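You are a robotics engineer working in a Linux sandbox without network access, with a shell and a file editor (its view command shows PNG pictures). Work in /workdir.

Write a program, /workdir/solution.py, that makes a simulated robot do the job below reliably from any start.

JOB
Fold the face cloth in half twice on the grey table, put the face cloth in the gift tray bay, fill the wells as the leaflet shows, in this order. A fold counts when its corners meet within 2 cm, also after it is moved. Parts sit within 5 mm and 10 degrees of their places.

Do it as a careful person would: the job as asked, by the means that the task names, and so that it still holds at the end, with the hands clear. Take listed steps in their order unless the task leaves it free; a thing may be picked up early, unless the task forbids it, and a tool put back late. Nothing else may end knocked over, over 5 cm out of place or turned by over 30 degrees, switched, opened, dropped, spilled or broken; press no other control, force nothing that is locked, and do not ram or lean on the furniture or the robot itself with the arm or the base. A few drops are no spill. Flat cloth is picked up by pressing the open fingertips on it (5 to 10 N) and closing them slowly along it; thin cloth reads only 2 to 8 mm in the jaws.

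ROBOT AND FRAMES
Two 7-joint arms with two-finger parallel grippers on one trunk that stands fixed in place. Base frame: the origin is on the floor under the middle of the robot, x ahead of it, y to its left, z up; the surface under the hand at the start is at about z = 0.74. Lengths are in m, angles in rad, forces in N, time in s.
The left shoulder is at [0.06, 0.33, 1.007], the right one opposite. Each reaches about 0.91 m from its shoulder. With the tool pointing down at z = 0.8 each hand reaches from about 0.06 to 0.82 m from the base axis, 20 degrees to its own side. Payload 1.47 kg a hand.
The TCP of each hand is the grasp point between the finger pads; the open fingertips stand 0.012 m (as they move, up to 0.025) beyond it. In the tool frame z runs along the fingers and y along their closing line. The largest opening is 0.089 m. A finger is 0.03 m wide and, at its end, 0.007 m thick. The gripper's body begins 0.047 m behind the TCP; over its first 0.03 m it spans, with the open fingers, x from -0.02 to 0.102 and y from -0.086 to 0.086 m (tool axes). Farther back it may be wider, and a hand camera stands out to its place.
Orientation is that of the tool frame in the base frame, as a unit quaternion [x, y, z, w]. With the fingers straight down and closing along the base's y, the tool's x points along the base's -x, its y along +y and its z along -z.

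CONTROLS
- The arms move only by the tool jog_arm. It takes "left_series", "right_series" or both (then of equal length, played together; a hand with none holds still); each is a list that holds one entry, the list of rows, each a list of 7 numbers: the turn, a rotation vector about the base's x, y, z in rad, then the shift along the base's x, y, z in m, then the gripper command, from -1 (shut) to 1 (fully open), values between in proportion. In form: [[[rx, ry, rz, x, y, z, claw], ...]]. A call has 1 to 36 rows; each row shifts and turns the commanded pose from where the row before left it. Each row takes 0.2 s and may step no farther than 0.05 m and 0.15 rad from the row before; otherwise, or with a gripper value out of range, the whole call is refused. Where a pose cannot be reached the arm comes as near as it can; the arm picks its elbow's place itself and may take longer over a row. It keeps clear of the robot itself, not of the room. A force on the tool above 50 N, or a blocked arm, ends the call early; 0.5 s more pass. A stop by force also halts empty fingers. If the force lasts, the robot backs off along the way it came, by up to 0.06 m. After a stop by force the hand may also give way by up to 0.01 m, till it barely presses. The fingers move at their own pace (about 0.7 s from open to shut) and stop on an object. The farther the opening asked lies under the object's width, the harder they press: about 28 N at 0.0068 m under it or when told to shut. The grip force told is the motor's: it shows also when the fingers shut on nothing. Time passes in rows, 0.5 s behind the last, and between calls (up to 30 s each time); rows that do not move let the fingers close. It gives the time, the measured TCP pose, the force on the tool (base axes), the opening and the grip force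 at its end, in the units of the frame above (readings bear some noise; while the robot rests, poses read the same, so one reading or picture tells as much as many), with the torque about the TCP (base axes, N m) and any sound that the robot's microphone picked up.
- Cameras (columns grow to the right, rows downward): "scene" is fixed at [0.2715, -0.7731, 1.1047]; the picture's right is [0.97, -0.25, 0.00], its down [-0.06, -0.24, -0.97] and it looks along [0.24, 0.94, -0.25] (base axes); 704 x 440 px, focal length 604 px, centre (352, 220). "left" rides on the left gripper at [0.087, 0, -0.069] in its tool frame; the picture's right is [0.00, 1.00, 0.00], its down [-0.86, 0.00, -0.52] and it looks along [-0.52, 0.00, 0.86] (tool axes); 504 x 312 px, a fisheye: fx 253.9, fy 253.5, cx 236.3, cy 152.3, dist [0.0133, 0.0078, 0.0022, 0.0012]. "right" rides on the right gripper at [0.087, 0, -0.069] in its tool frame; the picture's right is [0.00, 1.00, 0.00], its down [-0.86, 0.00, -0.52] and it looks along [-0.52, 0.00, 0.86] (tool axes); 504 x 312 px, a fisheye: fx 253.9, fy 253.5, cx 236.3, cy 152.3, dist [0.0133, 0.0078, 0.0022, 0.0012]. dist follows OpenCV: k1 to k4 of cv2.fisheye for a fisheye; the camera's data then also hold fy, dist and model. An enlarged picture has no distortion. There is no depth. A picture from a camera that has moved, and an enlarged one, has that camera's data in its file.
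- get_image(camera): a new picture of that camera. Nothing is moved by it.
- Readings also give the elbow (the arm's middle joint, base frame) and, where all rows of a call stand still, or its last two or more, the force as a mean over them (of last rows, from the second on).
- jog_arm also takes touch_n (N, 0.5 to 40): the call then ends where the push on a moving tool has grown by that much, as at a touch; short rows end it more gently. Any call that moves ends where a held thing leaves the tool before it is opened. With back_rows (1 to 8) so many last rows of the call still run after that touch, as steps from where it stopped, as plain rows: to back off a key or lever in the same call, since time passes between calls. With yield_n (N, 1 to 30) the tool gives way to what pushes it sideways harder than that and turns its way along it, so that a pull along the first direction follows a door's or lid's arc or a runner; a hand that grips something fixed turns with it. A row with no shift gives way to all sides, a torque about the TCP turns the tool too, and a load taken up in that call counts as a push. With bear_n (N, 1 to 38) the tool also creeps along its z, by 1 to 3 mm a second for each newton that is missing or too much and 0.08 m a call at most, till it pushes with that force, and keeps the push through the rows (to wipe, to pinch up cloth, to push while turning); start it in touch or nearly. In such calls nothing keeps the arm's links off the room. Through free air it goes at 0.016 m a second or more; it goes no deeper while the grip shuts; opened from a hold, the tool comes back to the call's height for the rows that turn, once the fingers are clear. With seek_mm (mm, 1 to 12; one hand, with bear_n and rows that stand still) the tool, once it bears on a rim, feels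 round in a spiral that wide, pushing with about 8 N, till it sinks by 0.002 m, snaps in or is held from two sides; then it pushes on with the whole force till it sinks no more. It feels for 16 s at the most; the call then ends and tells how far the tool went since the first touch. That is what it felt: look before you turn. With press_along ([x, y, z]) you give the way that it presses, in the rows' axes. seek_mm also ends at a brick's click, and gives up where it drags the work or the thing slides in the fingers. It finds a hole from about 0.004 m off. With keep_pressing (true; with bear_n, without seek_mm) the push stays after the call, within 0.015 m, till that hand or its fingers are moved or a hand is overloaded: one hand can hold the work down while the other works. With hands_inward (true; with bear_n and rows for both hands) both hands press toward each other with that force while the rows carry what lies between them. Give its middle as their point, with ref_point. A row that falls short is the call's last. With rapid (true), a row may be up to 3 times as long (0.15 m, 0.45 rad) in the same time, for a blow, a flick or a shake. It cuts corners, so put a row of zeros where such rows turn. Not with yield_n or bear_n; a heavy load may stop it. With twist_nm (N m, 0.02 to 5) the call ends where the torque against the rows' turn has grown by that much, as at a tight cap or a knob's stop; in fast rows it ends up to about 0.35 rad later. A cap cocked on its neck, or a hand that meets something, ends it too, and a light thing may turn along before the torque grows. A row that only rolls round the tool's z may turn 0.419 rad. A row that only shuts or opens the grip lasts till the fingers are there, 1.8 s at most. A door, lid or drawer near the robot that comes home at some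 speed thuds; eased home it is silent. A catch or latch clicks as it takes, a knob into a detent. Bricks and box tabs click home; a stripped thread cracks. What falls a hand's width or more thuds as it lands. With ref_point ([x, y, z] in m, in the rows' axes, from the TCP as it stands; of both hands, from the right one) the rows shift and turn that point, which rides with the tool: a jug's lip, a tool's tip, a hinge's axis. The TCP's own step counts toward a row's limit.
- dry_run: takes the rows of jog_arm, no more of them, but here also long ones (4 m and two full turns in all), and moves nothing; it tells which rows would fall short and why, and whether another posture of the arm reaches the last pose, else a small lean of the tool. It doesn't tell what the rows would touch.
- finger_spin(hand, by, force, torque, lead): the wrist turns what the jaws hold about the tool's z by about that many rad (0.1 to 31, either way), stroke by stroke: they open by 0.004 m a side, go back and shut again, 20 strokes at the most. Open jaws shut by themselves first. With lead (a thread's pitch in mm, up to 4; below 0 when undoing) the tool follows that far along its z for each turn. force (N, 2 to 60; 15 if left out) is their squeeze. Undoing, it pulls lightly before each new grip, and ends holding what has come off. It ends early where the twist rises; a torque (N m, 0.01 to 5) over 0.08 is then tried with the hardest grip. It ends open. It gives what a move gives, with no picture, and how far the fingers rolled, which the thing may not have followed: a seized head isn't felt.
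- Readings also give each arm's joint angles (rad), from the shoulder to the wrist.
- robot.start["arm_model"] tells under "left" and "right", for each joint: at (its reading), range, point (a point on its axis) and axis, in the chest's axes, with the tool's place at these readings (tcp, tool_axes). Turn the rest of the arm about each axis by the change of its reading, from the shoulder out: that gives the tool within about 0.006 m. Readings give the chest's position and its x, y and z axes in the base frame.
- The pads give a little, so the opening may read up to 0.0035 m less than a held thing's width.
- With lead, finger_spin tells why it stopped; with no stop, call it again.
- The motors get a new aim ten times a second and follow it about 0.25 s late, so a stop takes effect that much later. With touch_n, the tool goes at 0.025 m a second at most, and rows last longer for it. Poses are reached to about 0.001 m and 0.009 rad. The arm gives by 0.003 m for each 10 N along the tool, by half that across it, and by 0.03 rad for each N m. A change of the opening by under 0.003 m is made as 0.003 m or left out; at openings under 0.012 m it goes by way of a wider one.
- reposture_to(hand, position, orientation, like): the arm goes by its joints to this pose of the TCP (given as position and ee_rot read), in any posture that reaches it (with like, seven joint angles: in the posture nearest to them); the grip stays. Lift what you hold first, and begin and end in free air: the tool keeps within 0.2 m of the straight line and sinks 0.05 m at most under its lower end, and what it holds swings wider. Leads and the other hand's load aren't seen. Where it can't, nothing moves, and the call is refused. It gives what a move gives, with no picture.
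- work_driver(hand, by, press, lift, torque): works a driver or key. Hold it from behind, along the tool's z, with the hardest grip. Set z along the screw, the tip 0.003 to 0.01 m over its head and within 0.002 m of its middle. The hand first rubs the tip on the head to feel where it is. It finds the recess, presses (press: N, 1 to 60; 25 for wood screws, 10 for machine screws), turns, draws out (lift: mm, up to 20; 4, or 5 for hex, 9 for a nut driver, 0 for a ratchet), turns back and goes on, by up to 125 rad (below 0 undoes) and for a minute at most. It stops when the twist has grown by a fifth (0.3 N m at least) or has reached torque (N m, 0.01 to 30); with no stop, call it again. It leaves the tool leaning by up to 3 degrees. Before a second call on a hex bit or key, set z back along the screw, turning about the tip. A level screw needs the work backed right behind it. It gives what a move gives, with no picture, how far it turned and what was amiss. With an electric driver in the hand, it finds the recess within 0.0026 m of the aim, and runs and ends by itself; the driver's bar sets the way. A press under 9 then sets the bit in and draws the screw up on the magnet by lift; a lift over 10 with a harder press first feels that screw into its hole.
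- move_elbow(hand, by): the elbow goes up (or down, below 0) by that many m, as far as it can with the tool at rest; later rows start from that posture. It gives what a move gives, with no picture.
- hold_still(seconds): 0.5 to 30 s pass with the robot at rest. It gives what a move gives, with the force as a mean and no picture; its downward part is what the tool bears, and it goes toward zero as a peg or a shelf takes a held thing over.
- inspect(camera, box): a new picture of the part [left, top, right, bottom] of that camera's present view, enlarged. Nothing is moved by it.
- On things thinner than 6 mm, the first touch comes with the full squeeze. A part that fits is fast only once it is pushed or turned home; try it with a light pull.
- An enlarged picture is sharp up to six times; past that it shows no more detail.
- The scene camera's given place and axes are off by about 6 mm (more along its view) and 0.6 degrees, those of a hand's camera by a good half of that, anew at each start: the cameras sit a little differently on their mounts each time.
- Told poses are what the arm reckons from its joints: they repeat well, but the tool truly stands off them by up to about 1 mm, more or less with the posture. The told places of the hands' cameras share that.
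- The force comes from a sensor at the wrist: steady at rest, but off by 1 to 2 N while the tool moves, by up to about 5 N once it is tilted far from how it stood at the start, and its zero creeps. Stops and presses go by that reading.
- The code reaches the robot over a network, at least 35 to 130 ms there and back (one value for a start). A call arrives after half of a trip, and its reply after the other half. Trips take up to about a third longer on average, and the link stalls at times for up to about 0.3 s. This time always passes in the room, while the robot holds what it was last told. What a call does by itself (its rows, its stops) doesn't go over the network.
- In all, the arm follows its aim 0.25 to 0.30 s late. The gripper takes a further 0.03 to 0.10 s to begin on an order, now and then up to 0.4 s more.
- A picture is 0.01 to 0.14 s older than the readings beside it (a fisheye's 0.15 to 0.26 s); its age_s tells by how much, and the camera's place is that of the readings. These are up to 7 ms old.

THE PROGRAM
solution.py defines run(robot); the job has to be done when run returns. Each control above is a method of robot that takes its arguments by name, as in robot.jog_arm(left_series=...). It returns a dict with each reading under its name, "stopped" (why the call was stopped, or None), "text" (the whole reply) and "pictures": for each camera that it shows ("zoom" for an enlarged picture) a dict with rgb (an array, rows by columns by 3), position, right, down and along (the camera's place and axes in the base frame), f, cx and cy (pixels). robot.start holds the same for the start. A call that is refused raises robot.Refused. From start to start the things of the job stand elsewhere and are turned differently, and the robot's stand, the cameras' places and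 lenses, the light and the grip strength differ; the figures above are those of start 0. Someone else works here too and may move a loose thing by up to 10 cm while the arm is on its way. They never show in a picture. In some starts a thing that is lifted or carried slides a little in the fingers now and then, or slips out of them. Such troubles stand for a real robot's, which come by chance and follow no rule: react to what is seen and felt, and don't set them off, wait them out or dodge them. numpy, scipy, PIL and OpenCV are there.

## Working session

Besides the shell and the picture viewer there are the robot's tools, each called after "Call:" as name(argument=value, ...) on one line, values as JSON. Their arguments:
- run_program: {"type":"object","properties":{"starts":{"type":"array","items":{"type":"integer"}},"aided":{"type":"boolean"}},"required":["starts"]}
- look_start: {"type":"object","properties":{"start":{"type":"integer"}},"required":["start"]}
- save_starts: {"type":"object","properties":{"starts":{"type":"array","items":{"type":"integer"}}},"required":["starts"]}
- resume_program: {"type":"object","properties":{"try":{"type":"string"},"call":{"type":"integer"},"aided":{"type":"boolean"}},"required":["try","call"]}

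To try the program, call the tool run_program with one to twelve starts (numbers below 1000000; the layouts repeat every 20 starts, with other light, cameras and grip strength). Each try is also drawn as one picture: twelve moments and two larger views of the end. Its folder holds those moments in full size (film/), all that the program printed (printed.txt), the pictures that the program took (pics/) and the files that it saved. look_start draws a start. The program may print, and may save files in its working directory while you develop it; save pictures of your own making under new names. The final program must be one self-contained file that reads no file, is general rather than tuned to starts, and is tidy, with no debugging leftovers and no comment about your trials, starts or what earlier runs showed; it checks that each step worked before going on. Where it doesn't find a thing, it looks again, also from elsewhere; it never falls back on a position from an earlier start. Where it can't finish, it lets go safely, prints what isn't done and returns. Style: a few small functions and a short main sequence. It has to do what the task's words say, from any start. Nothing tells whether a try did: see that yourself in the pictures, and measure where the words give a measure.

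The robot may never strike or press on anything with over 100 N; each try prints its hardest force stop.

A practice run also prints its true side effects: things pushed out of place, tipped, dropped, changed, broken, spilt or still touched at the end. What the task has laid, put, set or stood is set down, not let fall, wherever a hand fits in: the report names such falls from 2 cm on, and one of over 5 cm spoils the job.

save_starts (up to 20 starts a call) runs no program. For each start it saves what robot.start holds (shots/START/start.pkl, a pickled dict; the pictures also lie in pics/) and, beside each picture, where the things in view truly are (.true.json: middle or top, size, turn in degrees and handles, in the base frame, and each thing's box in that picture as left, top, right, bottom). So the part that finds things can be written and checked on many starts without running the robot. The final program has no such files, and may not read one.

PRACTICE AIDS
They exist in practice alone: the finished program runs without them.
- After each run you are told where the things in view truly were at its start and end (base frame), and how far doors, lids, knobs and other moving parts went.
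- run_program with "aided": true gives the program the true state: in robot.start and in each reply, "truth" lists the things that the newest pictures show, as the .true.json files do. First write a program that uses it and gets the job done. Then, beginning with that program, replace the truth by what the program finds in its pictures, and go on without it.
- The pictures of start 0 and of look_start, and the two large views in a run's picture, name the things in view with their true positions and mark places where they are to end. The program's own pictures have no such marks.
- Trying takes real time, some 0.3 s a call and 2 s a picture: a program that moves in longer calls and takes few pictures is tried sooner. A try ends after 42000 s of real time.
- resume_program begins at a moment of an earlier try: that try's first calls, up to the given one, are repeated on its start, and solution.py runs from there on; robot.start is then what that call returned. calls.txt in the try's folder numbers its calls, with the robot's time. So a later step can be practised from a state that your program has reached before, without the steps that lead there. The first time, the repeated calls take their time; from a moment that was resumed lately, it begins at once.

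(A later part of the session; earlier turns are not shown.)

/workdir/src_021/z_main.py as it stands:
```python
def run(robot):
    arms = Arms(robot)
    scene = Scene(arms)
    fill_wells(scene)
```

```bash
cd /workdir; cat src/a_head.py src/b_arms.py src/z_main.py
```

```text
"""Folds the face cloth twice, lays it in the gift tray's bay and fills the wells.

Lengths are in m and angles in degrees, in the base frame. Everything is found with the hand cameras.
"""
from collections import namedtuple
from contextlib import suppress
from itertools import permutations

import cv2
import numpy as np
from scipy.ndimage import gaussian_filter1d, maximum_filter1d
from scipy.optimize import least_squares
from scipy.spatial import KDTree
from scipy.spatial.transform import Rotation

MM = 0.001
TABLE = 0.74
UP = np.array([0.0, 0.0, 1.0])
OPEN = 0.0888
SHOULDER = {"left": np.array([0.06, 0.33, 1.007]), "right": np.array([0.06, -0.33, 1.007])}

Shape = namedtuple("Shape", "width height top")  # top: the radius of the circle that its top shows
SOAP, VIAL, BALM = Shape(0.038, 0.025, 0.0178), Shape(0.025, 0.068, 0.0085), Shape(0.018, 0.064, 0.009)
SOAP_HUES = {"red": -5, "orange": 16, "yellow": 50, "green": 130, "blue": 221, "purple": 257}

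# The tray's frame lies amid the six large wells, with y toward the bay. The wells are in the leaflet's order.
Well = namedtuple("Well", "kind shape at")
WELLS = [
    Well("red", SOAP, (-0.060, 0.0275)), Well("orange", SOAP, (0.0, 0.0275)), Well("yellow", SOAP, (0.060, 0.0275)),
    Well("green", SOAP, (-0.060, -0.0275)), Well("blue", SOAP, (0.0, -0.0275)), Well("purple", SOAP, (0.060, -0.0275)),
    Well("vial", VIAL, (0.074, -0.0767)), Well("vial", VIAL, (0.034, -0.0767)),
    Well("balm", BALM, (-0.004, -0.0767)), Well("balm", BALM, (-0.040, -0.0767)), Well("balm", BALM, (-0.076, -0.0767)),
]
SHAPES = {well.kind: well.shape for well in WELLS}
TRAY_MIDDLE, TRAY_HALF = (0.0, 0.0715), (0.1, 0.175)
BAY_MIDDLE = (0.0, 0.149)
FLOOR, FOAM, WALL = TABLE + 0.004, TABLE + 0.016, TABLE + 0.024


class Trouble(Exception):
    """A step cannot be done."""


# ---------------------------------------------------------------- geometry

def unit(v):
    return v / np.linalg.norm(v, axis=-1, keepdims=True)


def dist(a, b):
    return np.linalg.norm(np.subtract(a, b), axis=-1)


def heading(v):
    return np.degrees(np.arctan2(v[1], v[0]))


def toward(angle):
    return np.stack([np.cos(np.radians(angle)), np.sin(np.radians(angle))], -1)


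def wrap(angle):
    return (angle + 180) % 360 - 180


def cross(a, b):
    return a[..., 0] * b[..., 1] - a[..., 1] * b[..., 0]


def at_height(xy, z):
    xy = np.asarray(xy, float)
    return np.concatenate([xy, np.full(xy.shape[:-1] + (1,), z)], -1)


def on_tray(tray, local):
    """Base-frame place of points given in the frame of a tray (x, y, angle)."""
    local = np.asarray(local, float)
    return tray[:2] + local[..., :1] * toward(tray[2]) + local[..., 1:] * toward(tray[2] + 90)


def off_tray(tray, xy):
    """How far points lie outside the tray; below 0 inside it."""
    d = xy - on_tray(tray, TRAY_MIDDLE)
    return np.maximum(abs(d @ toward(tray[2])) - TRAY_HALF[0], abs(d @ toward(tray[2] + 90)) - TRAY_HALF[1])


def rims(radius, length, axis=UP):
    """Points on the two ends of a cylinder, from its middle."""
    ring = Rotation.align_vectors(axis, UP)[0].apply(at_height(radius * toward(np.arange(0, 360, 30.0)), 0))
    return np.r_[ring - length / 2 * axis, ring + length / 2 * axis]


def tool(facing, lean=0.0, roll=0.0):
    """Fingers down, the camera toward `facing`; the fingers swung that way by `lean`, and to its right by `roll`."""
    return Rotation.from_euler("ZYX", [facing, -lean, -roll], degrees=True).as_matrix() @ np.diag([1.0, -1.0, -1.0])


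def facing_and_lean(turn):
    return np.array([wrap(heading(-turn[:2, 1]) - 90), np.degrees(np.arctan2(turn[2, 0], -turn[2, 2]))])


def tip_length(opening):
    """How far the fingertips stand beyond the TCP: they swing on links as the jaws move."""
    return np.sqrt(0.055 ** 2 - (opening / 2 - 0.0089) ** 2) - 0.030


def tips_at(xy, z, turn, opening=0.01):
    """The TCP that puts the middle of the fingertips over xy and their lowest edge at height z."""
    return at_height(xy, z + 0.015 * abs(turn[2, 0])) - turn[:, 2] * tip_length(opening)


def in_reach(hand, tcp, turn, spare=0.0):
    wrist = tcp - 0.247 * turn[:, 2] - SHOULDER[hand]
    along = wrist @ turn[:, 2]
    return np.hypot(along, np.linalg.norm(wrist - along * turn[:, 2]) - 0.076) < 0.617 - spare


def in_range(xy):
    """Whether the right hand, which moves the parts, can work at a place without lying down on the table."""
    return dist(xy[:2], SHOULDER["right"][:2]) < 0.89


def least_lean(hand, xy, z, facing):
    """The least lean with which the fingertips reach a place, or 90."""
    for lean in range(75):
        turn = tool(facing, lean)
        if in_reach(hand, tips_at(xy, z, turn), turn):
            return lean
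    return 90


def fingers_at(xy, height, turn, opening=None):
    """The Via that puts the lowest edge of the fingertips over xy, at a height above the table."""
    low_edge = 0.012 * unit(turn[:2, 0]) * (turn[2, 0] > 0.15)
    return Via(tips_at(xy + low_edge, TABLE + height, turn, opening or 0.01), turn, opening)


def reaching(hand, xy, height, facing, lean=0):
    """A turn of the hand, leaning at least by `lean`, in which it reaches a place."""
    return tool(facing, max(lean, least_lean(hand, xy + 0.012 * toward(facing), TABLE + height, facing)))


def outward(hand, xy):
    return heading(xy[:2] - SHOULDER[hand][:2])


def within_reach(hand, via, point, spare=0.0):
    """A Via swung about a point toward the shoulder, no farther than is needed to reach it."""
    for angle in np.radians(np.arange(0, 50, 2)):
        swing = Rotation.from_rotvec(angle * at_height(toward(outward(hand, point) - 90), 0)).as_matrix()
        swung = Via(point + swing @ (via.tcp - point), swing @ via.turn, via.opening)
        if in_reach(hand, swung.tcp, swung.turn, spare):
            break
    return swung


# ---------------------------------------------------------------- arms and cameras

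# A point of a hand's way; what is None stays as it is.
Via = namedtuple("Via", "tcp turn opening", defaults=(None, None, None))
REST = {"left": Via((0.36, 0.46, 1.05), tool(10, 10)), "right": Via((0.45, -0.43, 1.1), tool(-10, 10))}
MIDDLE_FACING = {"left": -60, "right": 50}
SWING_HEIGHT, SWING_REACH = TABLE + 0.29, 0.55  # a change of posture swings the hand about: keep it high and near the shoulder


class Arms:
    def __init__(self, robot):
        self.robot, self.now = robot, robot.start
        self.asked = {hand: min(self.width(hand), OPEN) for hand in SHOULDER}
        self.mount = {hand: np.zeros(6) for hand in SHOULDER}
        self.lens = {}
        for hand in SHOULDER:
            picture, (tcp, turn) = robot.start["pictures"][hand], self.pose(hand)
            self.lens[hand] = dict(picture, position=(np.array(picture["position"]) - tcp) @ turn,
                                   axes=turn.T @ camera_axes(picture), cast=colour_cast(picture["rgb"]))

    def pose(self, hand):
        return np.array(self.now[hand + "_position"]), Rotation.from_quat(self.now[hand + "_ee_rot"]).as_matrix()

    def width(self, hand):
        return self.now[hand + "_width"]

    def move(self, ways, step=0.045, swing=0.14, **options):
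        """Takes each hand along its list of Vias, together. Tells whether the call was stopped."""
        state = {hand: Via(*self.pose(hand), self.asked[hand]) for hand in ways}
        rows = {hand: [] for hand in ways}
        for vias in zip(*ways.values()):
            legs = {}
            for hand, via in zip(ways, vias):
                old = state[hand]
                new = state[hand] = Via(*(o if n is None else n for o, n in zip(old, via)))
                legs[hand] = np.r_[Rotation.from_matrix(new.turn @ old.turn.T).as_rotvec(), np.subtract(new.tcp, old.tcp)]
            count = 1 + int(max(max(dist(leg[:3], 0) / swing, dist(leg[3:], 0) / step) for leg in legs.values()))
            for hand, leg in legs.items():
                rows[hand] += [[*leg / count, state[hand].opening / OPEN * 2 - 1]] * count
        for first in range(0, len(rows[hand]), 36):
            series = {hand + "_series": [np.array(rows[hand][first:first + 36]).tolist()] for hand in ways}
            self.now = self.robot.jog_arm(**series, **options)
            if self.now["stopped"]:
                break
        self.asked.update({hand: state[hand].opening for hand in ways})
        return bool(self.now["stopped"])

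    def glide(self, ways):
        """A brisk move through free air. The wrist turns the way that keeps it off its stop."""
        legs = {hand: [self.halfway(hand, via), via, Via()] for hand, via in ways.items()}
        if self.move(legs, step=0.08, swing=0.3, rapid=True):
            raise Trouble("a hand was stopped on its way: " + self.now["stopped"])

    def halfway(self, hand, via):
        tcp, turn = self.pose(hand)
        goal = Via(*(o if n is None else n for o, n in zip((tcp, turn, None), via)))
        facings, leans = np.transpose([facing_and_lean(turn), facing_and_lean(goal.turn)])
        facings = wrap(facings - MIDDLE_FACING[hand]) + MIDDLE_FACING[hand]
        return Via((tcp + goal.tcp) / 2, tool(facings.mean(), leans.mean()), via.opening)

    def arrived(self, hand, via):
        tcp, turn = self.pose(hand)
        return dist(tcp, via.tcp) < 0.015 and (via.turn is None or dist(turn, via.turn).max() < 0.1)

    def wound_up(self, hand):
        """Whether the shoulder is about to run into its stop as the arm reaches out."""
        swivel, lift = self.now[hand + "_joint angles"][:2]
        return lift < 0 and abs(swivel) > 2.6

    def approach(self, ways):
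        """Brings hands to their Vias; an arm that gets stuck goes on in another posture. Tells whether they got there."""
        self.glide(ways)
        for hand, via in ways.items():
            if self.wound_up(hand) or not self.arrived(hand, via):
                self.reposture(hand, via)
                self.glide({hand: via})
        return all(self.arrived(hand, via) for hand, via in ways.items())

    def travel(self, **ways):
        if not self.approach(ways):
            raise Trouble("a hand cannot reach its place")

    def reposture(self, hand, via):
        """Backs off and goes toward a Via, or else to rest, in the posture from which the arm stretches out freely."""
        (tcp, turn), side = self.pose(hand), np.sign(SHOULDER[hand][1])
        back, out = unit(SHOULDER[hand] + UP - tcp), (via.tcp - SHOULDER[hand])[:2]
        self.glide({hand: Via(tcp + back * max(0.08, (SWING_HEIGHT - tcp[2]) / back[2]))})
        xy = SHOULDER[hand][:2] + unit(out) * min(dist(out, 0), SWING_REACH)
        high = Via(at_height(xy, max(via.tcp[2], SWING_HEIGHT)), turn if via.turn is None else via.turn)
        for goal in (within_reach(hand, high, high.tcp, 0.02), REST[hand]):
            with suppress(self.robot.Refused):
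                self.now = self.robot.reposture_to(hand=hand, position=list(goal.tcp), like=[-side, 0.5, side, 2, 0, 1, 0],
                                                   orientation=Rotation.from_matrix(goal.turn).as_quat().tolist())
                return

    def picture(self, hand, point, radius):
        """An undistorted picture of what lies within about `radius` of a point, taken once the arm is at rest."""
        self.now = self.robot.hold_still(seconds=0.5)
        (tcp, turn), lens = self.pose(hand), self.lens[hand]
        ray = ((point - tcp) @ turn - lens["position"]) @ lens["axes"]
        middle = np.array([lens["cx"], lens["cy"]]) + lens["f"] * np.arccos(unit(ray)[2]) * unit(ray[:2])
        half = lens["f"] * np.arctan(radius / dist(ray, 0))
        size = np.array(lens["rgb"].shape[1::-1])
        box = np.r_[np.clip(middle - half, 0, size - 40), np.clip(middle + half, 40, size)]
        picture = self.robot.inspect(camera=hand, box=[int(v) for v in box])["pictures"]["zoom"]
        picture = dict(picture, hand=hand, axes=camera_axes(picture), body=turn @ lens["axes"],
                       rgb=without_cast(picture["rgb"], lens["cast"]))
        return without_fingers(remounted(picture, self.mount[hand]), tcp, turn, self.width(hand))

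    def look(self, hand, point, facing, distance, radius, lean=22, slant=0, aside=0):
        """A picture of a point. The line of sight is `slant` off straight down toward `facing`, and `aside` to its right."""
        turn, camera = tool(facing, lean), point - distance * tool(facing, slant, aside)[:, 2]
        self.approach({hand: within_reach(hand, Via(camera - turn @ self.lens[hand]["position"], turn), point, 0.012)})
        return self.picture(hand, point, radius)




# ---------------------------------------------------------------- the job

PATIENCE = 2400  # s; after that no more is spent on mishaps


def let_go_safely(arms):
    """Lowers what the hands hold till it rests, opens them and lifts them clear."""
    for hand in SHOULDER:
        if arms.asked[hand] == 0:
            arms.move({hand: [Via(at_height(arms.pose(hand)[0][:2], TABLE + 0.035))]}, touch_n=3)
            release(arms, [hand], max(0.04, arms.width(hand) + 0.01))
    for hand in SHOULDER:
        tcp, _ = arms.pose(hand)
        arms.move({hand: [Via(at_height(tcp[:2], max(tcp[2], TABLE + 0.2)))]})
    for hand, rest in REST.items():
        arms.move({hand: [arms.halfway(hand, rest), rest]})
        if not arms.arrived(hand, rest):
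            with suppress(Trouble):
                arms.reposture(hand, rest)


def attempt(arms, step, *arguments):
    """Runs a step. If it runs into trouble of any kind, says so, lets go safely and gives None."""
    try:
        return step(*arguments)
    except Exception as trouble:
        print(f"{step.__name__}: {trouble}")
        let_go_safely(arms)
        return None


def fill_wells(scene):
    """Fills the wells in the leaflet's order, tidying up after each mishap, and checks them all at the end."""
    failures = dict.fromkeys(WELLS, 0)
    for _ in range(3):
        for well in WELLS:
            while well not in scene.filled and failures[well] < 5 and not attempt(scene.arms, fill, scene, well):
                failures[well] += 1
                if scene.arms.now["time"] < PATIENCE:
                    attempt(scene.arms, tidy_up, scene)
        attempt(scene.arms, scene.note_wells)
        if len(scene.filled) == len(WELLS):
            return


def run(robot):
    arms = Arms(robot)
    scene = attempt(arms, Scene, arms) or attempt(arms, Scene, arms)
    if scene is None:
        return print("Not done: nothing was begun, as the table could not be surveyed.")
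    if not any(attempt(arms, cloth_into_bay, scene) for _ in range(2)):
        print("Not done: the face cloth does not lie folded in the bay.")
    fill_wells(scene)
    for well in WELLS:
        if well not in scene.filled:
            print(f"Not done: a well lacks its part ({well.kind}).")
    let_go_safely(arms)
```

```bash
cd /workdir; cat src/c_see.py src/d_scene.py
```

```text
# ---------------------------------------------------------------- pictures

def camera_axes(picture):
    return np.array([picture["right"], picture["down"], picture["along"]], float).T


def colour_cast(rgb):
    """The tint that a camera gives to grey things, from a wide view of the mostly grey room."""
    rgb = rgb[(rgb.min(2) > 40) & (rgb.max(2) < 240)].astype(np.float32)
    tint = rgb / rgb.mean(1, keepdims=True)
    cast = np.median(tint, 0)
    for _ in range(3):
        cast = np.median(tint[dist(tint, cast) < 0.12], 0)
    return cast


def without_cast(rgb, cast):
    """The picture's colours without the camera's tint. A channel that is blown out counts as the brightest."""
    rgb = cv2.GaussianBlur(rgb.astype(np.float32), (0, 0), 1.0)
    blown, rgb = np.clip((rgb - 240) / 12, 0, 1), rgb / cast
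    return rgb + blown * (rgb.max(2, keepdims=True) - rgb)


def without(picture, bodies):
    """The picture with nan where it shows some convex bodies, each given by points."""
    hidden = np.zeros(picture["rgb"].shape[:2], np.uint8)
    for body in bodies:
        cv2.fillConvexPoly(hidden, cv2.convexHull(np.clip(pixels(picture, body), -2e4, 2e4).astype(np.int32)), 1)
    return dict(picture, rgb=np.where(hidden[..., None], np.float32("nan"), picture["rgb"]))


def without_fingers(picture, tcp, turn, opening):
    finger = np.array([[x, opening / 2 + y, tip_length(opening) - back] for x in (-0.02, 0.02)
                       for back, y in ((-0.004, -0.004), (-0.004, 0.012), (0.06, -0.004), (0.06, 0.04))])
    return without(picture, [tcp + (finger * [1, side, 1]) @ turn.T for side in (-1, 1)])


def remounted(picture, error):
    """The picture with its camera shifted and turned on the mount by `error`."""
    body = picture["body"]
    return dict(picture, position=picture["position"] + body @ error[:3],
                axes=Rotation.from_rotvec(body @ error[3:]).as_matrix() @ picture["axes"])


def pixels(picture, points):
    seen = (points - picture["position"]) @ picture["axes"]
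    return picture["f"] * seen[..., :2] / np.maximum(seen[..., 2:], 1e-4) + [picture["cx"], picture["cy"]]


def places(picture, uv, z):
    rays = at_height((uv - [picture["cx"], picture["cy"]]) / picture["f"], 1.0) @ picture["axes"].T
    return (picture["position"] + rays * (z - picture["position"][2]) / rays[..., 2:])[..., :2]


def colours(picture, xy, z):
    """The colours seen at a sheet of points at height z; nan outside the picture."""
    uv = pixels(picture, at_height(xy, z)).astype(np.float32)
    return cv2.remap(picture["rgb"], uv[..., 0], uv[..., 1], cv2.INTER_LINEAR, borderValue=(np.nan,) * 3)


def grid(middle, half):
    low, high = np.subtract(middle, half), np.add(middle, half)
    return np.stack(np.meshgrid(*(np.arange(a, b, MM) for a, b in zip(low, high)), indexing="ij"), -1)


def roundness(pictures, xy, z, radius):
    """For each point of a grid, how well (up to 1) the pictures show a level circle round it at height z."""
    total, count = 0, 0
    for picture in pictures:
        dx, dy = np.gradient(colours(picture, xy, z), axis=(0, 1))
        edge = ((dx + 1j * dy) ** 2).sum(2)
        count, edge = count + np.isfinite(edge), np.nan_to_num(edge)
        total = total + edge / (abs(edge) + 60)
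    edge = total / np.maximum(count, min(2, len(pictures)))
    span = np.arange(-int(radius / MM) - 4, int(radius / MM) + 5)
    offset = span[:, None] + 1j * span
    ring = np.exp(-0.5 * ((abs(offset) - radius / MM) / 1.1) ** 2)
    ring = ring / ring.sum() * np.exp(2j * np.angle(offset))
    return cv2.filter2D(edge.real, -1, ring.real) + cv2.filter2D(edge.imag, -1, ring.imag)


def tints(pictures, xy, z):
    """Hue, saturation and brightness that each picture shows at a grid of points at height z."""
    seen = [colours(picture, xy, z) for picture in pictures]
    return [(np.isfinite(rgb[..., 0]), *cv2.split(cv2.cvtColor(np.nan_to_num(rgb), cv2.COLOR_RGB2HSV))) for rgb in seen]


def share(sheets, radius, test):
    """For each point of the grid, the share of a ring round it whose tints pass a test."""
    passed = sum(shown & test(*hsv) for shown, *hsv in sheets) / np.maximum(sum(shown for shown, *_ in sheets), min(2, len(sheets)))
    span = np.arange(-20, 21)
    ring = np.exp(-0.5 * (abs(span[:, None] + 1j * span) - radius / MM) ** 2)
    return cv2.filter2D(passed, -1, ring / ring.sum())


def peaks(score, xy, least):
    top = (score >= cv2.dilate(score, np.ones((25, 25)))) & (score > least)
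    return xy[top][np.argsort(-score[top])]


RAYS = np.arange(0, 360, 6.0)


def border(picture, middle, z, radius):
    """For each ray from a middle, the distance, near `radius`, at which the colour outside ends; or None."""
    radii = np.arange(radius + 4 * MM, radius - 4 * MM, -0.2 * MM)
    seen = np.log(colours(picture, middle + toward(RAYS)[:, None] * radii[:, None], z) + 10)
    if np.isnan(seen).any():
        return None
    change = dist(seen, seen[:, :5].mean(1, keepdims=True))
    return radii[(change > np.minimum(0.5 * change.max(1, keepdims=True), 0.3)).argmax(1)]


def circle(picture, middle, z, radius):
    """The exact middle of a level circle near `middle`, or None."""
    terms = np.c_[toward(RAYS), np.ones(len(RAYS))]
    for _ in range(3):
        edge, kept = border(picture, middle, z, radius), np.ones(len(RAYS), bool)
        if edge is None:
            return None
        for _ in range(4):
            fit = np.linalg.lstsq(terms[kept], edge[kept], rcond=None)[0]
            miss = abs(terms @ fit - edge)
            kept = miss < max(0.5 * MM, 2 * np.median(miss))
        middle = middle + fit[:2]
    return middle if np.median(miss) < 0.2 * MM + 0.03 * radius and abs(fit[2] - radius) < 2 * MM else None


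# ---------------------------------------------------------------- tray, table and parts

Part = namedtuple("Part", "kind at lobe", defaults=(None,))  # lobe: the heading of one of a soap's twelve lobes
CLOSE = 0.2  # parts and wells are sighted from the same distance, so that what is left of the camera's error cancels


def well_circle(well, filled):
    """Height and radius of the circle that a well shows: its rim, or the top of its part."""
    return (FLOOR + well.shape.height, well.shape.top) if filled else (FOAM, well.shape.width / 2 + 0.7 * MM)


def find_tray(picture, near, within, filled=()):
    """The tray's (x, y, angle) from the pattern of its wells, or None. Given a rough angle, half of them will do."""
    xy = grid(near[:2], within + 0.12)
    circles = [well_circle(well, well in filled) for well in WELLS]
    scores = {c: roundness([picture], xy, *c) for c in set(circles)}
    lenient = {c: cv2.dilate(score, np.ones((3, 3))) for c, score in scores.items()}
    local = np.array([well.at for well in WELLS])
    angles = np.arange(0, 360, 1.5) if len(near) == 2 else near[2] + np.arange(-30, 31, 1.0)
    needed = 10 if len(near) == 2 else 5
    best, tray = 0, None
    for anchor in (1, 4):
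        offsets = local - local[anchor]
        turned = offsets[:, :1, None] * toward(angles) + offsets[:, 1:, None] * toward(angles + 90)
        for start in peaks(scores[circles[anchor]], xy, 0.25)[:20]:
            cells = np.clip(np.rint((start + turned - xy[0, 0]) / MM).astype(int), 0, np.array(xy.shape[:2]) - 1)
            seen = np.array([lenient[c][cell[:, 0], cell[:, 1]] for c, cell in zip(circles, cells)])
            fits = seen.mean(0) * ((seen > 0.3).sum(0) >= needed)
            angle = angles[fits.argmax()]
            origin = on_tray(np.r_[start, angle], -local[anchor])
            if fits.max() > best and abs(origin - near[:2]).max() < within:
                best, tray = fits.max(), np.r_[origin, wrap(angle)]
    return tray


def search_tray(arms, filled=()):
    for spot in ((0.62, -0.1), (0.55, 0.1), (0.55, -0.35), (0.7, -0.2), (0.4, -0.1)):
        picture = arms.look("right", at_height(spot, FOAM), 0, 0.42, 0.28, lean=30, slant=10)
        tray = find_tray(picture, spot, 0.22, filled)
        if tray is not None:
            return tray
    raise Trouble("the gift tray was not found")


def calibrate(arms, pictures, tray):
    """Finds how each camera really sits on its mount, and the tray's place, from the wells' rims seen from several sides."""
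    sightings = []
    for picture in pictures:
        seen = find_tray(picture, tray, 0.025)
        middles = {} if seen is None else {w.at: circle(picture, on_tray(seen, w.at), *well_circle(w, False)) for w in WELLS}
        wells = [at for at in middles if middles[at] is not None]
        if wells:
            sightings.append((picture, wells, pixels(picture, at_height([middles[at] for at in wells], FOAM))))

    def misfit(x):
        error, plays = {"left": x[:6], "right": x[6:12]}, x[15:].reshape(-1, 2)  # in each posture the arm stands off a little
        misses = [pixels(remounted(picture, error[picture["hand"]]), at_height(on_tray(x[12:15], wells) + play, FOAM)) - uv
                  for (picture, wells, uv), play in zip(sightings, plays)]
        return np.r_[np.arcsinh(5 * np.vstack(misses)).ravel(), x[:12] / np.tile([0.003] * 2 + [0.006] * 4, 2), x[15:] / (0.7 * MM)]

    x = least_squares(misfit, np.r_[np.zeros(12), tray, np.zeros(2 * len(sightings))], x_scale="jac").x
    arms.mount = {"left": x[:6], "right": x[6:12]}
    return x[12:15]


def front_edge(pictures, tray, nearest):
    """The x of the table's front edge: the straight border just before the nearest part that all pictures agree on."""
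    xy = grid((nearest - 0.04, tray[1] + 0.15), (0.04, 0.25))
    steps = [abs(np.gradient(np.log(colours(p, xy, TABLE).mean(2) + 10), axis=0)) for p in pictures]
    strength = np.ma.median(np.ma.median(np.ma.masked_invalid(steps), axis=2), axis=0).filled(0)
    return xy[gaussian_filter1d(strength, 1.5).argmax(), 0, 0]


def is_brown(hue, saturation, brightness):
    """The vials' brown, which is redder than the tray's card."""
    return (abs(wrap(hue - 11)) < 13) & (saturation > 0.28) & (brightness < 180)


def is_white(hue, saturation, brightness):
    """A balm's white. It is never darker than the table, as the round end of its shadow is."""
    return (saturation < 0.2) & (brightness > max(120, 0.95 * np.ma.median(np.ma.masked_equal(brightness, 0))))


def is_soap(kind, hue, saturation):
    return (abs(wrap(hue - SOAP_HUES[kind])) < 12) & (saturation > 0.3)


def find_parts(pictures, xy, least=0.42, ground=TABLE):
    """The upright parts within a grid, the clearest first: round tops of the right colour, or a vial's brown shoulder."""
    soap, balm = (roundness(pictures, xy, ground + shape.height, shape.top) for shape in (SOAP, BALM))
    sides = tints(pictures, xy, ground + 0.018)
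    scores = {kind: soap * (share(sides, 0.016, lambda h, s, v: is_soap(kind, h, s)) > 0.4) for kind in SOAP_HUES}
    tops = tints(pictures, xy, ground + 0.066)
    scores["balm"] = balm * (share(tops, 0.005, is_white) > 0.75)
    shoulders = tints(pictures, xy, ground + 0.044)
    on, beside = (share(shoulders, radius, is_brown) for radius in (0.0105, 0.018))
    scores["vial"] = (1.5 * on - beside) * share(tops, 0.005, lambda h, s, v: (s < 0.25) | (v < 50))
    found = [(score[tuple(np.rint((at - xy[0, 0]) / MM).astype(int))] + (kind != "balm"), Part(kind, at))
             for kind, score in scores.items() for at in peaks(score, xy, least)]
    parts = []
    for _, part in sorted(found, key=lambda item: -item[0]):
        if all(dist(part.at, p.at) > (SHAPES[part.kind].width + SHAPES[p.kind].width) / 2 - 3 * MM for p in parts):
            parts.append(part)
    return parts


class Scene:
    """What is known of the table: tray, front edge, cloth, standing and fallen parts, filled wells, and where a part was lost."""

    def __init__(self, arms):
        self.arms, self.filled, self.fallen, self.cloth = arms, [], [], np.zeros((1, 2))
        arms.travel(left=REST["left"]._replace(opening=OPEN), right=Via(arms.pose("right")[0] + 0.03 * UP, None, OPEN))
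        self.tray = search_tray(arms)
        pictures = self.overview()
        wells = at_height(on_tray(self.tray, (0, -0.02)), FOAM)
        close = [arms.look("right", wells, facing, CLOSE, 0.13) for facing in (90, 0, -90)]
        arms.travel(right=REST["right"])
        between = at_height(self.tray[:2] + [-0.08, 0.1], FOAM)
        pictures += [arms.look("left", between, facing, 0.42, 0.28, 35, 15) for facing in (-90, -10)]
        close += [arms.look("left", wells, facing, CLOSE, 0.13) for facing in (-70, 0)]
        arms.travel(left=REST["left"])
        self.tray = calibrate(arms, pictures + close, self.tray)
        pictures = [remounted(picture, arms.mount[picture["hand"]]) for picture in pictures]
        self.front = self.lost = self.tray[:2] + [-0.13, 0.17]
        self.note_parts(pictures)
        self.edge = front_edge(pictures, self.tray, min([part.at[0] for part in self.parts] + [self.tray[0] - 0.2]))

    def overview(self):
        """Three pictures of the table before the tray, from different sides."""
        views = (((-0.17, 0.20), 0, 22, 5), ((-0.17, 0.08), 170, 8, -20), ((-0.16, 0.02), 80, 22, 5))
        return [self.arms.look("right", at_height(self.tray[:2] + shift, TABLE), facing, 0.4, 0.28, lean, slant)
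                for shift, facing, lean, slant in views]

    def all_round(self, xy):
        """Three slanting pictures of a place. Near the robot the hand keeps to the side."""
        facing = outward("right", xy) if xy[0] > 0.5 else 75
        return [self.arms.look("right", at_height(xy, FOAM), facing, 0.28, 0.13, slant + 17, slant, aside)
                for slant, aside in ((-10, -24), (24, 0), (-10, 24))]

    def facing(self):
        """How the hand faces at the wells: across the tray, away from the robot."""
        return (self.tray[2] + 90) % 180 - 90

    def missing(self):
        """The kinds of the parts that neither stand on the table nor sit in their wells."""
        kinds = [well.kind for well in WELLS if well not in self.filled]
        for part in self.parts:
            kinds.remove(part.kind)
        return kinds

    def note_parts(self, pictures):
        self.parts = []
        for part in find_parts(pictures, grid(self.front, (0.2, 0.38))):
            if part.kind in self.missing() and off_tray(self.tray, part.at) > 0:
                self.parts.append(part)

    def note_tray(self):
        self.arms.asked["right"] = OPEN
        picture = self.arms.look("right", at_height(self.tray[:2], FOAM), 0, 0.36, 0.24, 26, 5)
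        tray = find_tray(picture, self.tray, 0.12, self.filled)
        self.tray = search_tray(self.arms, self.filled) if tray is None else tray

    def note_wells(self):
        """Sees which wells hold their part. One that is not known to be seated is tried with the fingertips."""
        middle = on_tray(self.tray, (0, -0.03))
        parts = find_parts(self.all_round(middle), grid(middle, 0.13), 0.3, FLOOR)
        seen = [well for well in WELLS if any(p.kind == well.kind and dist(p.at, on_tray(self.tray, well.at)) < 0.008 for p in parts)]
        self.filled = [well for well in seen if well in self.filled or press_home(self, well)]
        self.arms.asked["right"] = OPEN

    def note_cloth(self, outline):
        middle = outline.mean(0)
        self.cloth = np.vstack([middle + scale * (outline[::20] - middle) for scale in (0.85, 0.5, 0.15)])

    def standing(self):
        """Place, radius and top of each part, loose or in its well."""
        parts = [(p.at, SHAPES[p.kind], TABLE) for p in self.parts]
        parts += [(on_tray(self.tray, well.at), well.shape, FLOOR) for well in self.filled]
        return [(at, shape.width / 2, ground + shape.height) for at, shape, ground in parts]

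    def off_cloth(self, xy):
        return KDTree(self.cloth).query(xy)[0] - 0.015

    def obstacles(self, xy):
        """For each thing on the table, how far the places lie beside it, and the height of its top."""
        off = off_tray(self.tray, xy)
        things = [(off, FOAM), (np.maximum(off, -off - 0.004), WALL), (self.off_cloth(xy), TABLE + 0.04)]
        things += [(dist(xy, stray.middle[:2]) - 0.035, stray.middle[2] + 0.03) for stray in self.fallen]
        return things + [(dist(xy, at) - radius, top) for at, radius, top in self.standing()]

    def room(self, points):
        """The least gap between a set of points in space and the things on the table."""
        gaps = [np.maximum(beside, points[..., 2] - top) for beside, top in self.obstacles(points[..., :2])]
        return np.min(gaps, 0).min(-1)
```

```bash
cd /workdir; cat src/e_parts.py
```

```text
# ---------------------------------------------------------------- moving the parts

def finger_points(turn, opening):
    """Points on the fingers, from the middle of their tips."""
    return [[x, side * (opening / 2 + out * (0.007 + 0.45 * up)), -up]
            for x in (-0.015, 0, 0.015) for side in (-1, 1) for out in (0, 1) for up in np.arange(0, 0.07, 0.015)] @ turn.T


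def grip_point(shape, turn):
    """Where the fingertips take a part, from its foot: by its top, clear of the foam, and a soap by their lower corner."""
    slope = turn[2, 0]
    ahead = min(0.03 * slope, 0.009) if shape is SOAP else 0.006 * slope
    return at_height(ahead * unit(turn[:2, 0]), max(shape.height - 0.0135, FOAM - FLOOR + MM + 0.015 * slope))


def load_points(shape, turn):
    """Points on the fingers and on the rim of their part as low as it can slide in them, from the middle of its foot."""
    tips = grip_point(shape, turn)
    return np.r_[tips + finger_points(turn, shape.width), rims(shape.width / 2, 0)[:12] + (tips[2] - shape.height) * UP]


def best_facing(scene, part, lean, opening):
    """The facing that reaches a part and leaves the fingers most room beside the other things; square to a soap's lobes."""
    def merit(facing):
        turn, shape = tool(facing, lean), SHAPES[part.kind]
        room = scene.room(at_height(part.at, TABLE) + grip_point(shape, turn) + finger_points(turn, opening))
        reached = in_reach("right", tips_at(part.at, TABLE + shape.height + 0.01, turn), turn)
        off_lobe = 0 if part.lobe is None else abs((facing - part.lobe + 15) % 30 - 15)
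        return reached + 2 * min(room, 0.004) + min(room, 0.012) - 3e-5 * abs(facing) - 6e-4 * off_lobe
    return max(range(-70, 121, 5), key=merit)


def lobe_heading(picture, at):
    edge = border(picture, at, TABLE + SOAP.height, SOAP.width / 2 - 0.7 * MM)
    return None if edge is None else heading(np.clip(edge - np.median(edge), -0.7 * MM, 0.7 * MM) @ toward(12 * RAYS)) / 12


def sight_part(scene, part, facing):
    """A part as it stands exactly, seen from straight above; None if it is not there."""
    shape = SHAPES[part.kind]
    top = TABLE + shape.height
    picture = scene.arms.look("right", at_height(part.at, top), facing, CLOSE, 0.06)
    xy = grid(part.at, 0.045)
    if shape is SOAP:
        seen = peaks(roundness([picture], xy, top, shape.top), xy, 0.3)
    else:
        seen = [p.at for p in find_parts([picture], xy, 0.3) if p.kind == part.kind]
    for at in seen:
        if dist(at, part.at) < 0.012:
            exact = circle(picture, at, top - 0.012 * (shape is VIAL), shape.width / 2 - 0.7 * MM * (shape is SOAP))
            at = at if exact is None else exact
            return Part(part.kind, at, lobe_heading(picture, at) if shape is SOAP else None)
    return None


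def holds(arms, shape):
    return 0.55 * shape.width < arms.width("right") < shape.width + 0.004


def pick(scene, part, lean):
    """Takes a part with the right hand. Gives the place of its foot in the tool frame, or None."""
    arms, shape = scene.arms, SHAPES[part.kind]
    opening = arms.asked["right"] = shape.width + 0.014
    scene.parts = [p for p in scene.parts if p is not part]
    part = sight_part(scene, part, best_facing(scene, part, lean, opening))
    if part is None:
        return None
    at, turn = part.at, tool(best_facing(scene, part, lean, opening), lean)
    grasp = at_height(at, TABLE) + grip_point(shape, turn) - turn[:, 2] * tip_length(shape.width)
    above = Via(at_height(grasp[:2], TABLE + 0.125), turn)
    arms.travel(right=above)
    arms.move({"right": [Via(grasp + 0.024 * UP), Via()]})
    if not arms.move({"right": [Via(grasp, turn)]}, touch_n=4):
        arms.move({"right": [Via(grasp, turn, 0.0), Via()]})
        if holds(arms, shape):
            tcp, turn = arms.pose("right")
            return (at_height(at, TABLE) - tcp) @ turn * [1, 0, 1]
    arms.move({"right": [Via(opening=opening), above]})
    scene.lost = at
    return None


def foot_at(foot, xy, z, turn):
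    return Via(at_height(xy, z) - turn @ foot, turn)


def foot_place(arms, foot):
    tcp, turn = arms.pose("right")
    return tcp + turn @ foot


def low_route(scene, points, start, end):
    """The lowest way for a load past all else, off the cloth and the brink; `points` are on the load and the fingers, a set for each step."""
    share = np.linspace(0, 1, len(points))[:, None]
    routes = []
    for bend in np.arange(-0.1, 0.11, 0.02):
        for skew in (0.6, 1, 1.7):
            line = start + share * (end - start) + bend * np.sin(np.pi * share ** skew) * toward(heading(end - start) + 90)
            tops = [np.where(beside < 0.008, top, TABLE) for beside, top in scene.obstacles(line[:, None] + points[..., :2])]
            z = maximum_filter1d((np.max(tops, 0) - points[..., 2]).max(1), 3) + 0.003
            risky = (line[1:-1, 0] < scene.edge + 0.05) | (scene.off_cloth(line[1:-1]) < 0.015)
            cost = dist(line[1:], line[:-1]) @ (z[1:] - TABLE + 0.02) + 0.0015 * risky.sum()
            routes.append((cost, np.c_[line, z]))
    return min(routes, key=lambda route: route[0])[1]


def follow(scene, shape, foot, way):
    """Moves the held part along a way. Tells whether it is still held; if not, notes where it was lost."""
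    arms, end = scene.arms, way[-1]
    stopped = arms.move({"right": [*way, Via()]}, step=0.03)
    if not stopped and not arms.arrived("right", end):
        arms.travel(right=Via(end.tcp + 0.08 * UP, end.turn))
        stopped = arms.move({"right": [end, Via()]}, step=0.03)
    if stopped or not holds(arms, shape):
        print("A carried part slipped out or met something.")
        scene.lost = foot_place(arms, foot)[:2]
        return False
    return True


def turns_to(arms, turn, count):
    return [tool(*angles) for angles in np.linspace(facing_and_lean(arms.pose("right")[1]), facing_and_lean(turn), count)]


def carry(scene, shape, foot, xy, turn):
    """Brings the held part low over xy, where a slip does least harm. Tells whether it is still held."""
    start = foot_place(scene.arms, foot)[:2]
    turns = turns_to(scene.arms, turn, 5 + int(dist(start, xy) / 0.022))
    route = low_route(scene, np.array([load_points(shape, t) for t in turns]), start, xy)
    return follow(scene, shape, foot, [foot_at(foot, place[:2], place[2], t) for place, t in zip([route[0], *route], [turns[0], *turns])])


def let_go(arms, shape):
    tcp, _ = arms.pose("right")
    arms.move({"right": [Via(opening=shape.width + 0.007), Via(), Via(at_height(tcp[:2], TABLE + 0.12))]})


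def free_spot(scene, kind, near, lean, zone=None):
    """A roomy place for a part, out of a zone and not far from `near`; and the facing with which to set it down there."""
    xy = grid((scene.edge + 0.1, scene.tray[1] + 0.17), (0.065, 0.26))[::4, ::4].reshape(-1, 2)
    room = np.min([beside for beside, _ in scene.obstacles(xy)], 0)
    usable = (dist(xy, SHOULDER["right"][:2]) < 0.68 + 0.004 * lean) & (zone is None or zone(xy, SHAPES[kind]) > 0.006)
    spot = xy[(usable + np.minimum(room, 0.045) - 0.03 * dist(xy, near)).argmax()]
    return spot, best_facing(scene, Part(kind, spot), lean, SHAPES[kind].width + 0.007)


def set_down(scene, kind, foot, zone=None):
    """Stands the held part on a free spot of the table. Tells whether it got there."""
    arms, shape = scene.arms, SHAPES[kind]
    lean = facing_and_lean(arms.pose("right")[1])[1]
    xy, facing = free_spot(scene, kind, foot_place(arms, foot)[:2], lean, zone)
    arrived = carry(scene, shape, foot, xy, tool(facing, lean))
    if arrived:
        arms.move({"right": [foot_at(foot, xy, TABLE - 0.006, tool(facing, lean))]}, touch_n=3)
        scene.parts.append(Part(kind, xy))
    let_go(arms, shape)
    return arrived


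def in_way(scene, zone):
    """The parts within a zone. A zone is a function that tells how far out of it a shape stands at some places."""
    return [part for part in scene.parts if zone(part.at, SHAPES[part.kind]) < 0]


def clear_away(scene, zone):
    """Moves the parts out of a zone. Tells whether all went well."""
    for part in sorted(in_way(scene, zone), key=lambda part: part.at[1]):
        foot = pick(scene, part, max(10, least_lean("right", part.at, TABLE + 0.03, outward("right", part.at))))
        if foot is None or not set_down(scene, part.kind, foot, zone):
            return False
    return True


def sight_well(scene, well, facing):
    """Where an empty well lies exactly, after bringing the tray's place up to date; None if it is not seen there."""
    picture = scene.arms.look("right", at_height(on_tray(scene.tray, well.at), FOAM), facing, CLOSE, 0.13)
    tray = find_tray(picture, scene.tray, 0.025, scene.filled)
    if tray is None:
        return None
    scene.tray = tray
    return circle(picture, on_tray(tray, well.at), *well_circle(well, False))


def lower(arms, foot, xy, turn):
    """Lowers the held part over a place on the tray till it rests. Gives the height of its foot."""
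    over = foot_at(foot, xy, FOAM + 0.016, turn)
    arms.move({"right": [Via(at_height(arms.pose("right")[0][:2], over.tcp[2])), over, Via()]}, step=0.02)
    tcp, turn = arms.pose("right")
    over = tcp + at_height(xy - foot_place(arms, foot)[:2], -0.002)
    arms.move({"right": [Via(over, turn), Via(over - (FOAM + 0.016 - FLOOR) * UP)]}, touch_n=3)
    if foot_place(arms, foot)[2] > FLOOR + 0.004:
        arms.move({"right": [Via()] * 4}, bear_n=5, press_along=[0, 0, -1])
    return foot_place(arms, foot)[2]


def insert(arms, shape, foot, xy, turn):
    """Tries the held part on a well's middle and round it, till it sinks below where it meets the rim. Tells whether it is in."""
    rim = FOAM
    for shift in (0, *0.003 * toward(np.array([0, 180, 60, 240, 120, 300])), 0):
        height = lower(arms, foot, xy + shift, turn)
        rim = max(rim, height)
        if height < rim - 0.007 or not holds(arms, shape):
            return holds(arms, shape)
    return False


def press_home(scene, well):
    """Presses on the part in a well with the shut fingertips. Tells whether its top is at the height of a seated one."""
    arms, xy, top = scene.arms, on_tray(scene.tray, well.at), FLOOR - TABLE + well.shape.height
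    turn = reaching("right", xy, 0.1, scene.facing())
    above, seated = (fingers_at(xy, height, turn, 0.0) for height in (0.1, top))
    arms.travel(right=above)
    arms.move({"right": [Via(seated.tcp + 0.016 * UP), Via()]})
    arms.move({"right": [Via(seated.tcp - 0.008 * UP, turn)]}, touch_n=3)
    if arms.pose("right")[0][2] > seated.tcp[2] + 0.003:
        arms.move({"right": [Via()] * 4}, bear_n=8, press_along=[0, 0, -1])
    excess = arms.pose("right")[0][2] - seated.tcp[2]
    arms.move({"right": [above]})
    arms.asked["right"] = well.shape.width + 0.014
    return -0.005 < excess < 0.003


def fill(scene, well):
    """One attempt to bring a part into its well. Tells whether it is in."""
    arms, facing = scene.arms, scene.facing()
    parts = [p for p in scene.parts if p.kind == well.kind]
    xy = sight_well(scene, well, facing) if parts else None
    if xy is None:
        return False
    part = min(parts, key=lambda p: dist(p.at, xy))
    lean = max(least_lean("right", xy, FLOOR + 0.03, facing),
               least_lean("right", part.at, TABLE + 0.03, outward("right", part.at)))
    foot = pick(scene, part, lean)
    if foot is None:
        return False
    scene.lost = xy
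    arrived = carry(scene, well.shape, foot, xy, tool(facing, lean))
    inside = arrived and insert(arms, well.shape, foot, xy, tool(facing, lean))
    if arrived and not inside and holds(arms, well.shape):
        set_down(scene, well.kind, foot)
    else:
        let_go(arms, well.shape)
    if inside and press_home(scene, well):
        scene.filled.append(well)
    return well in scene.filled
```

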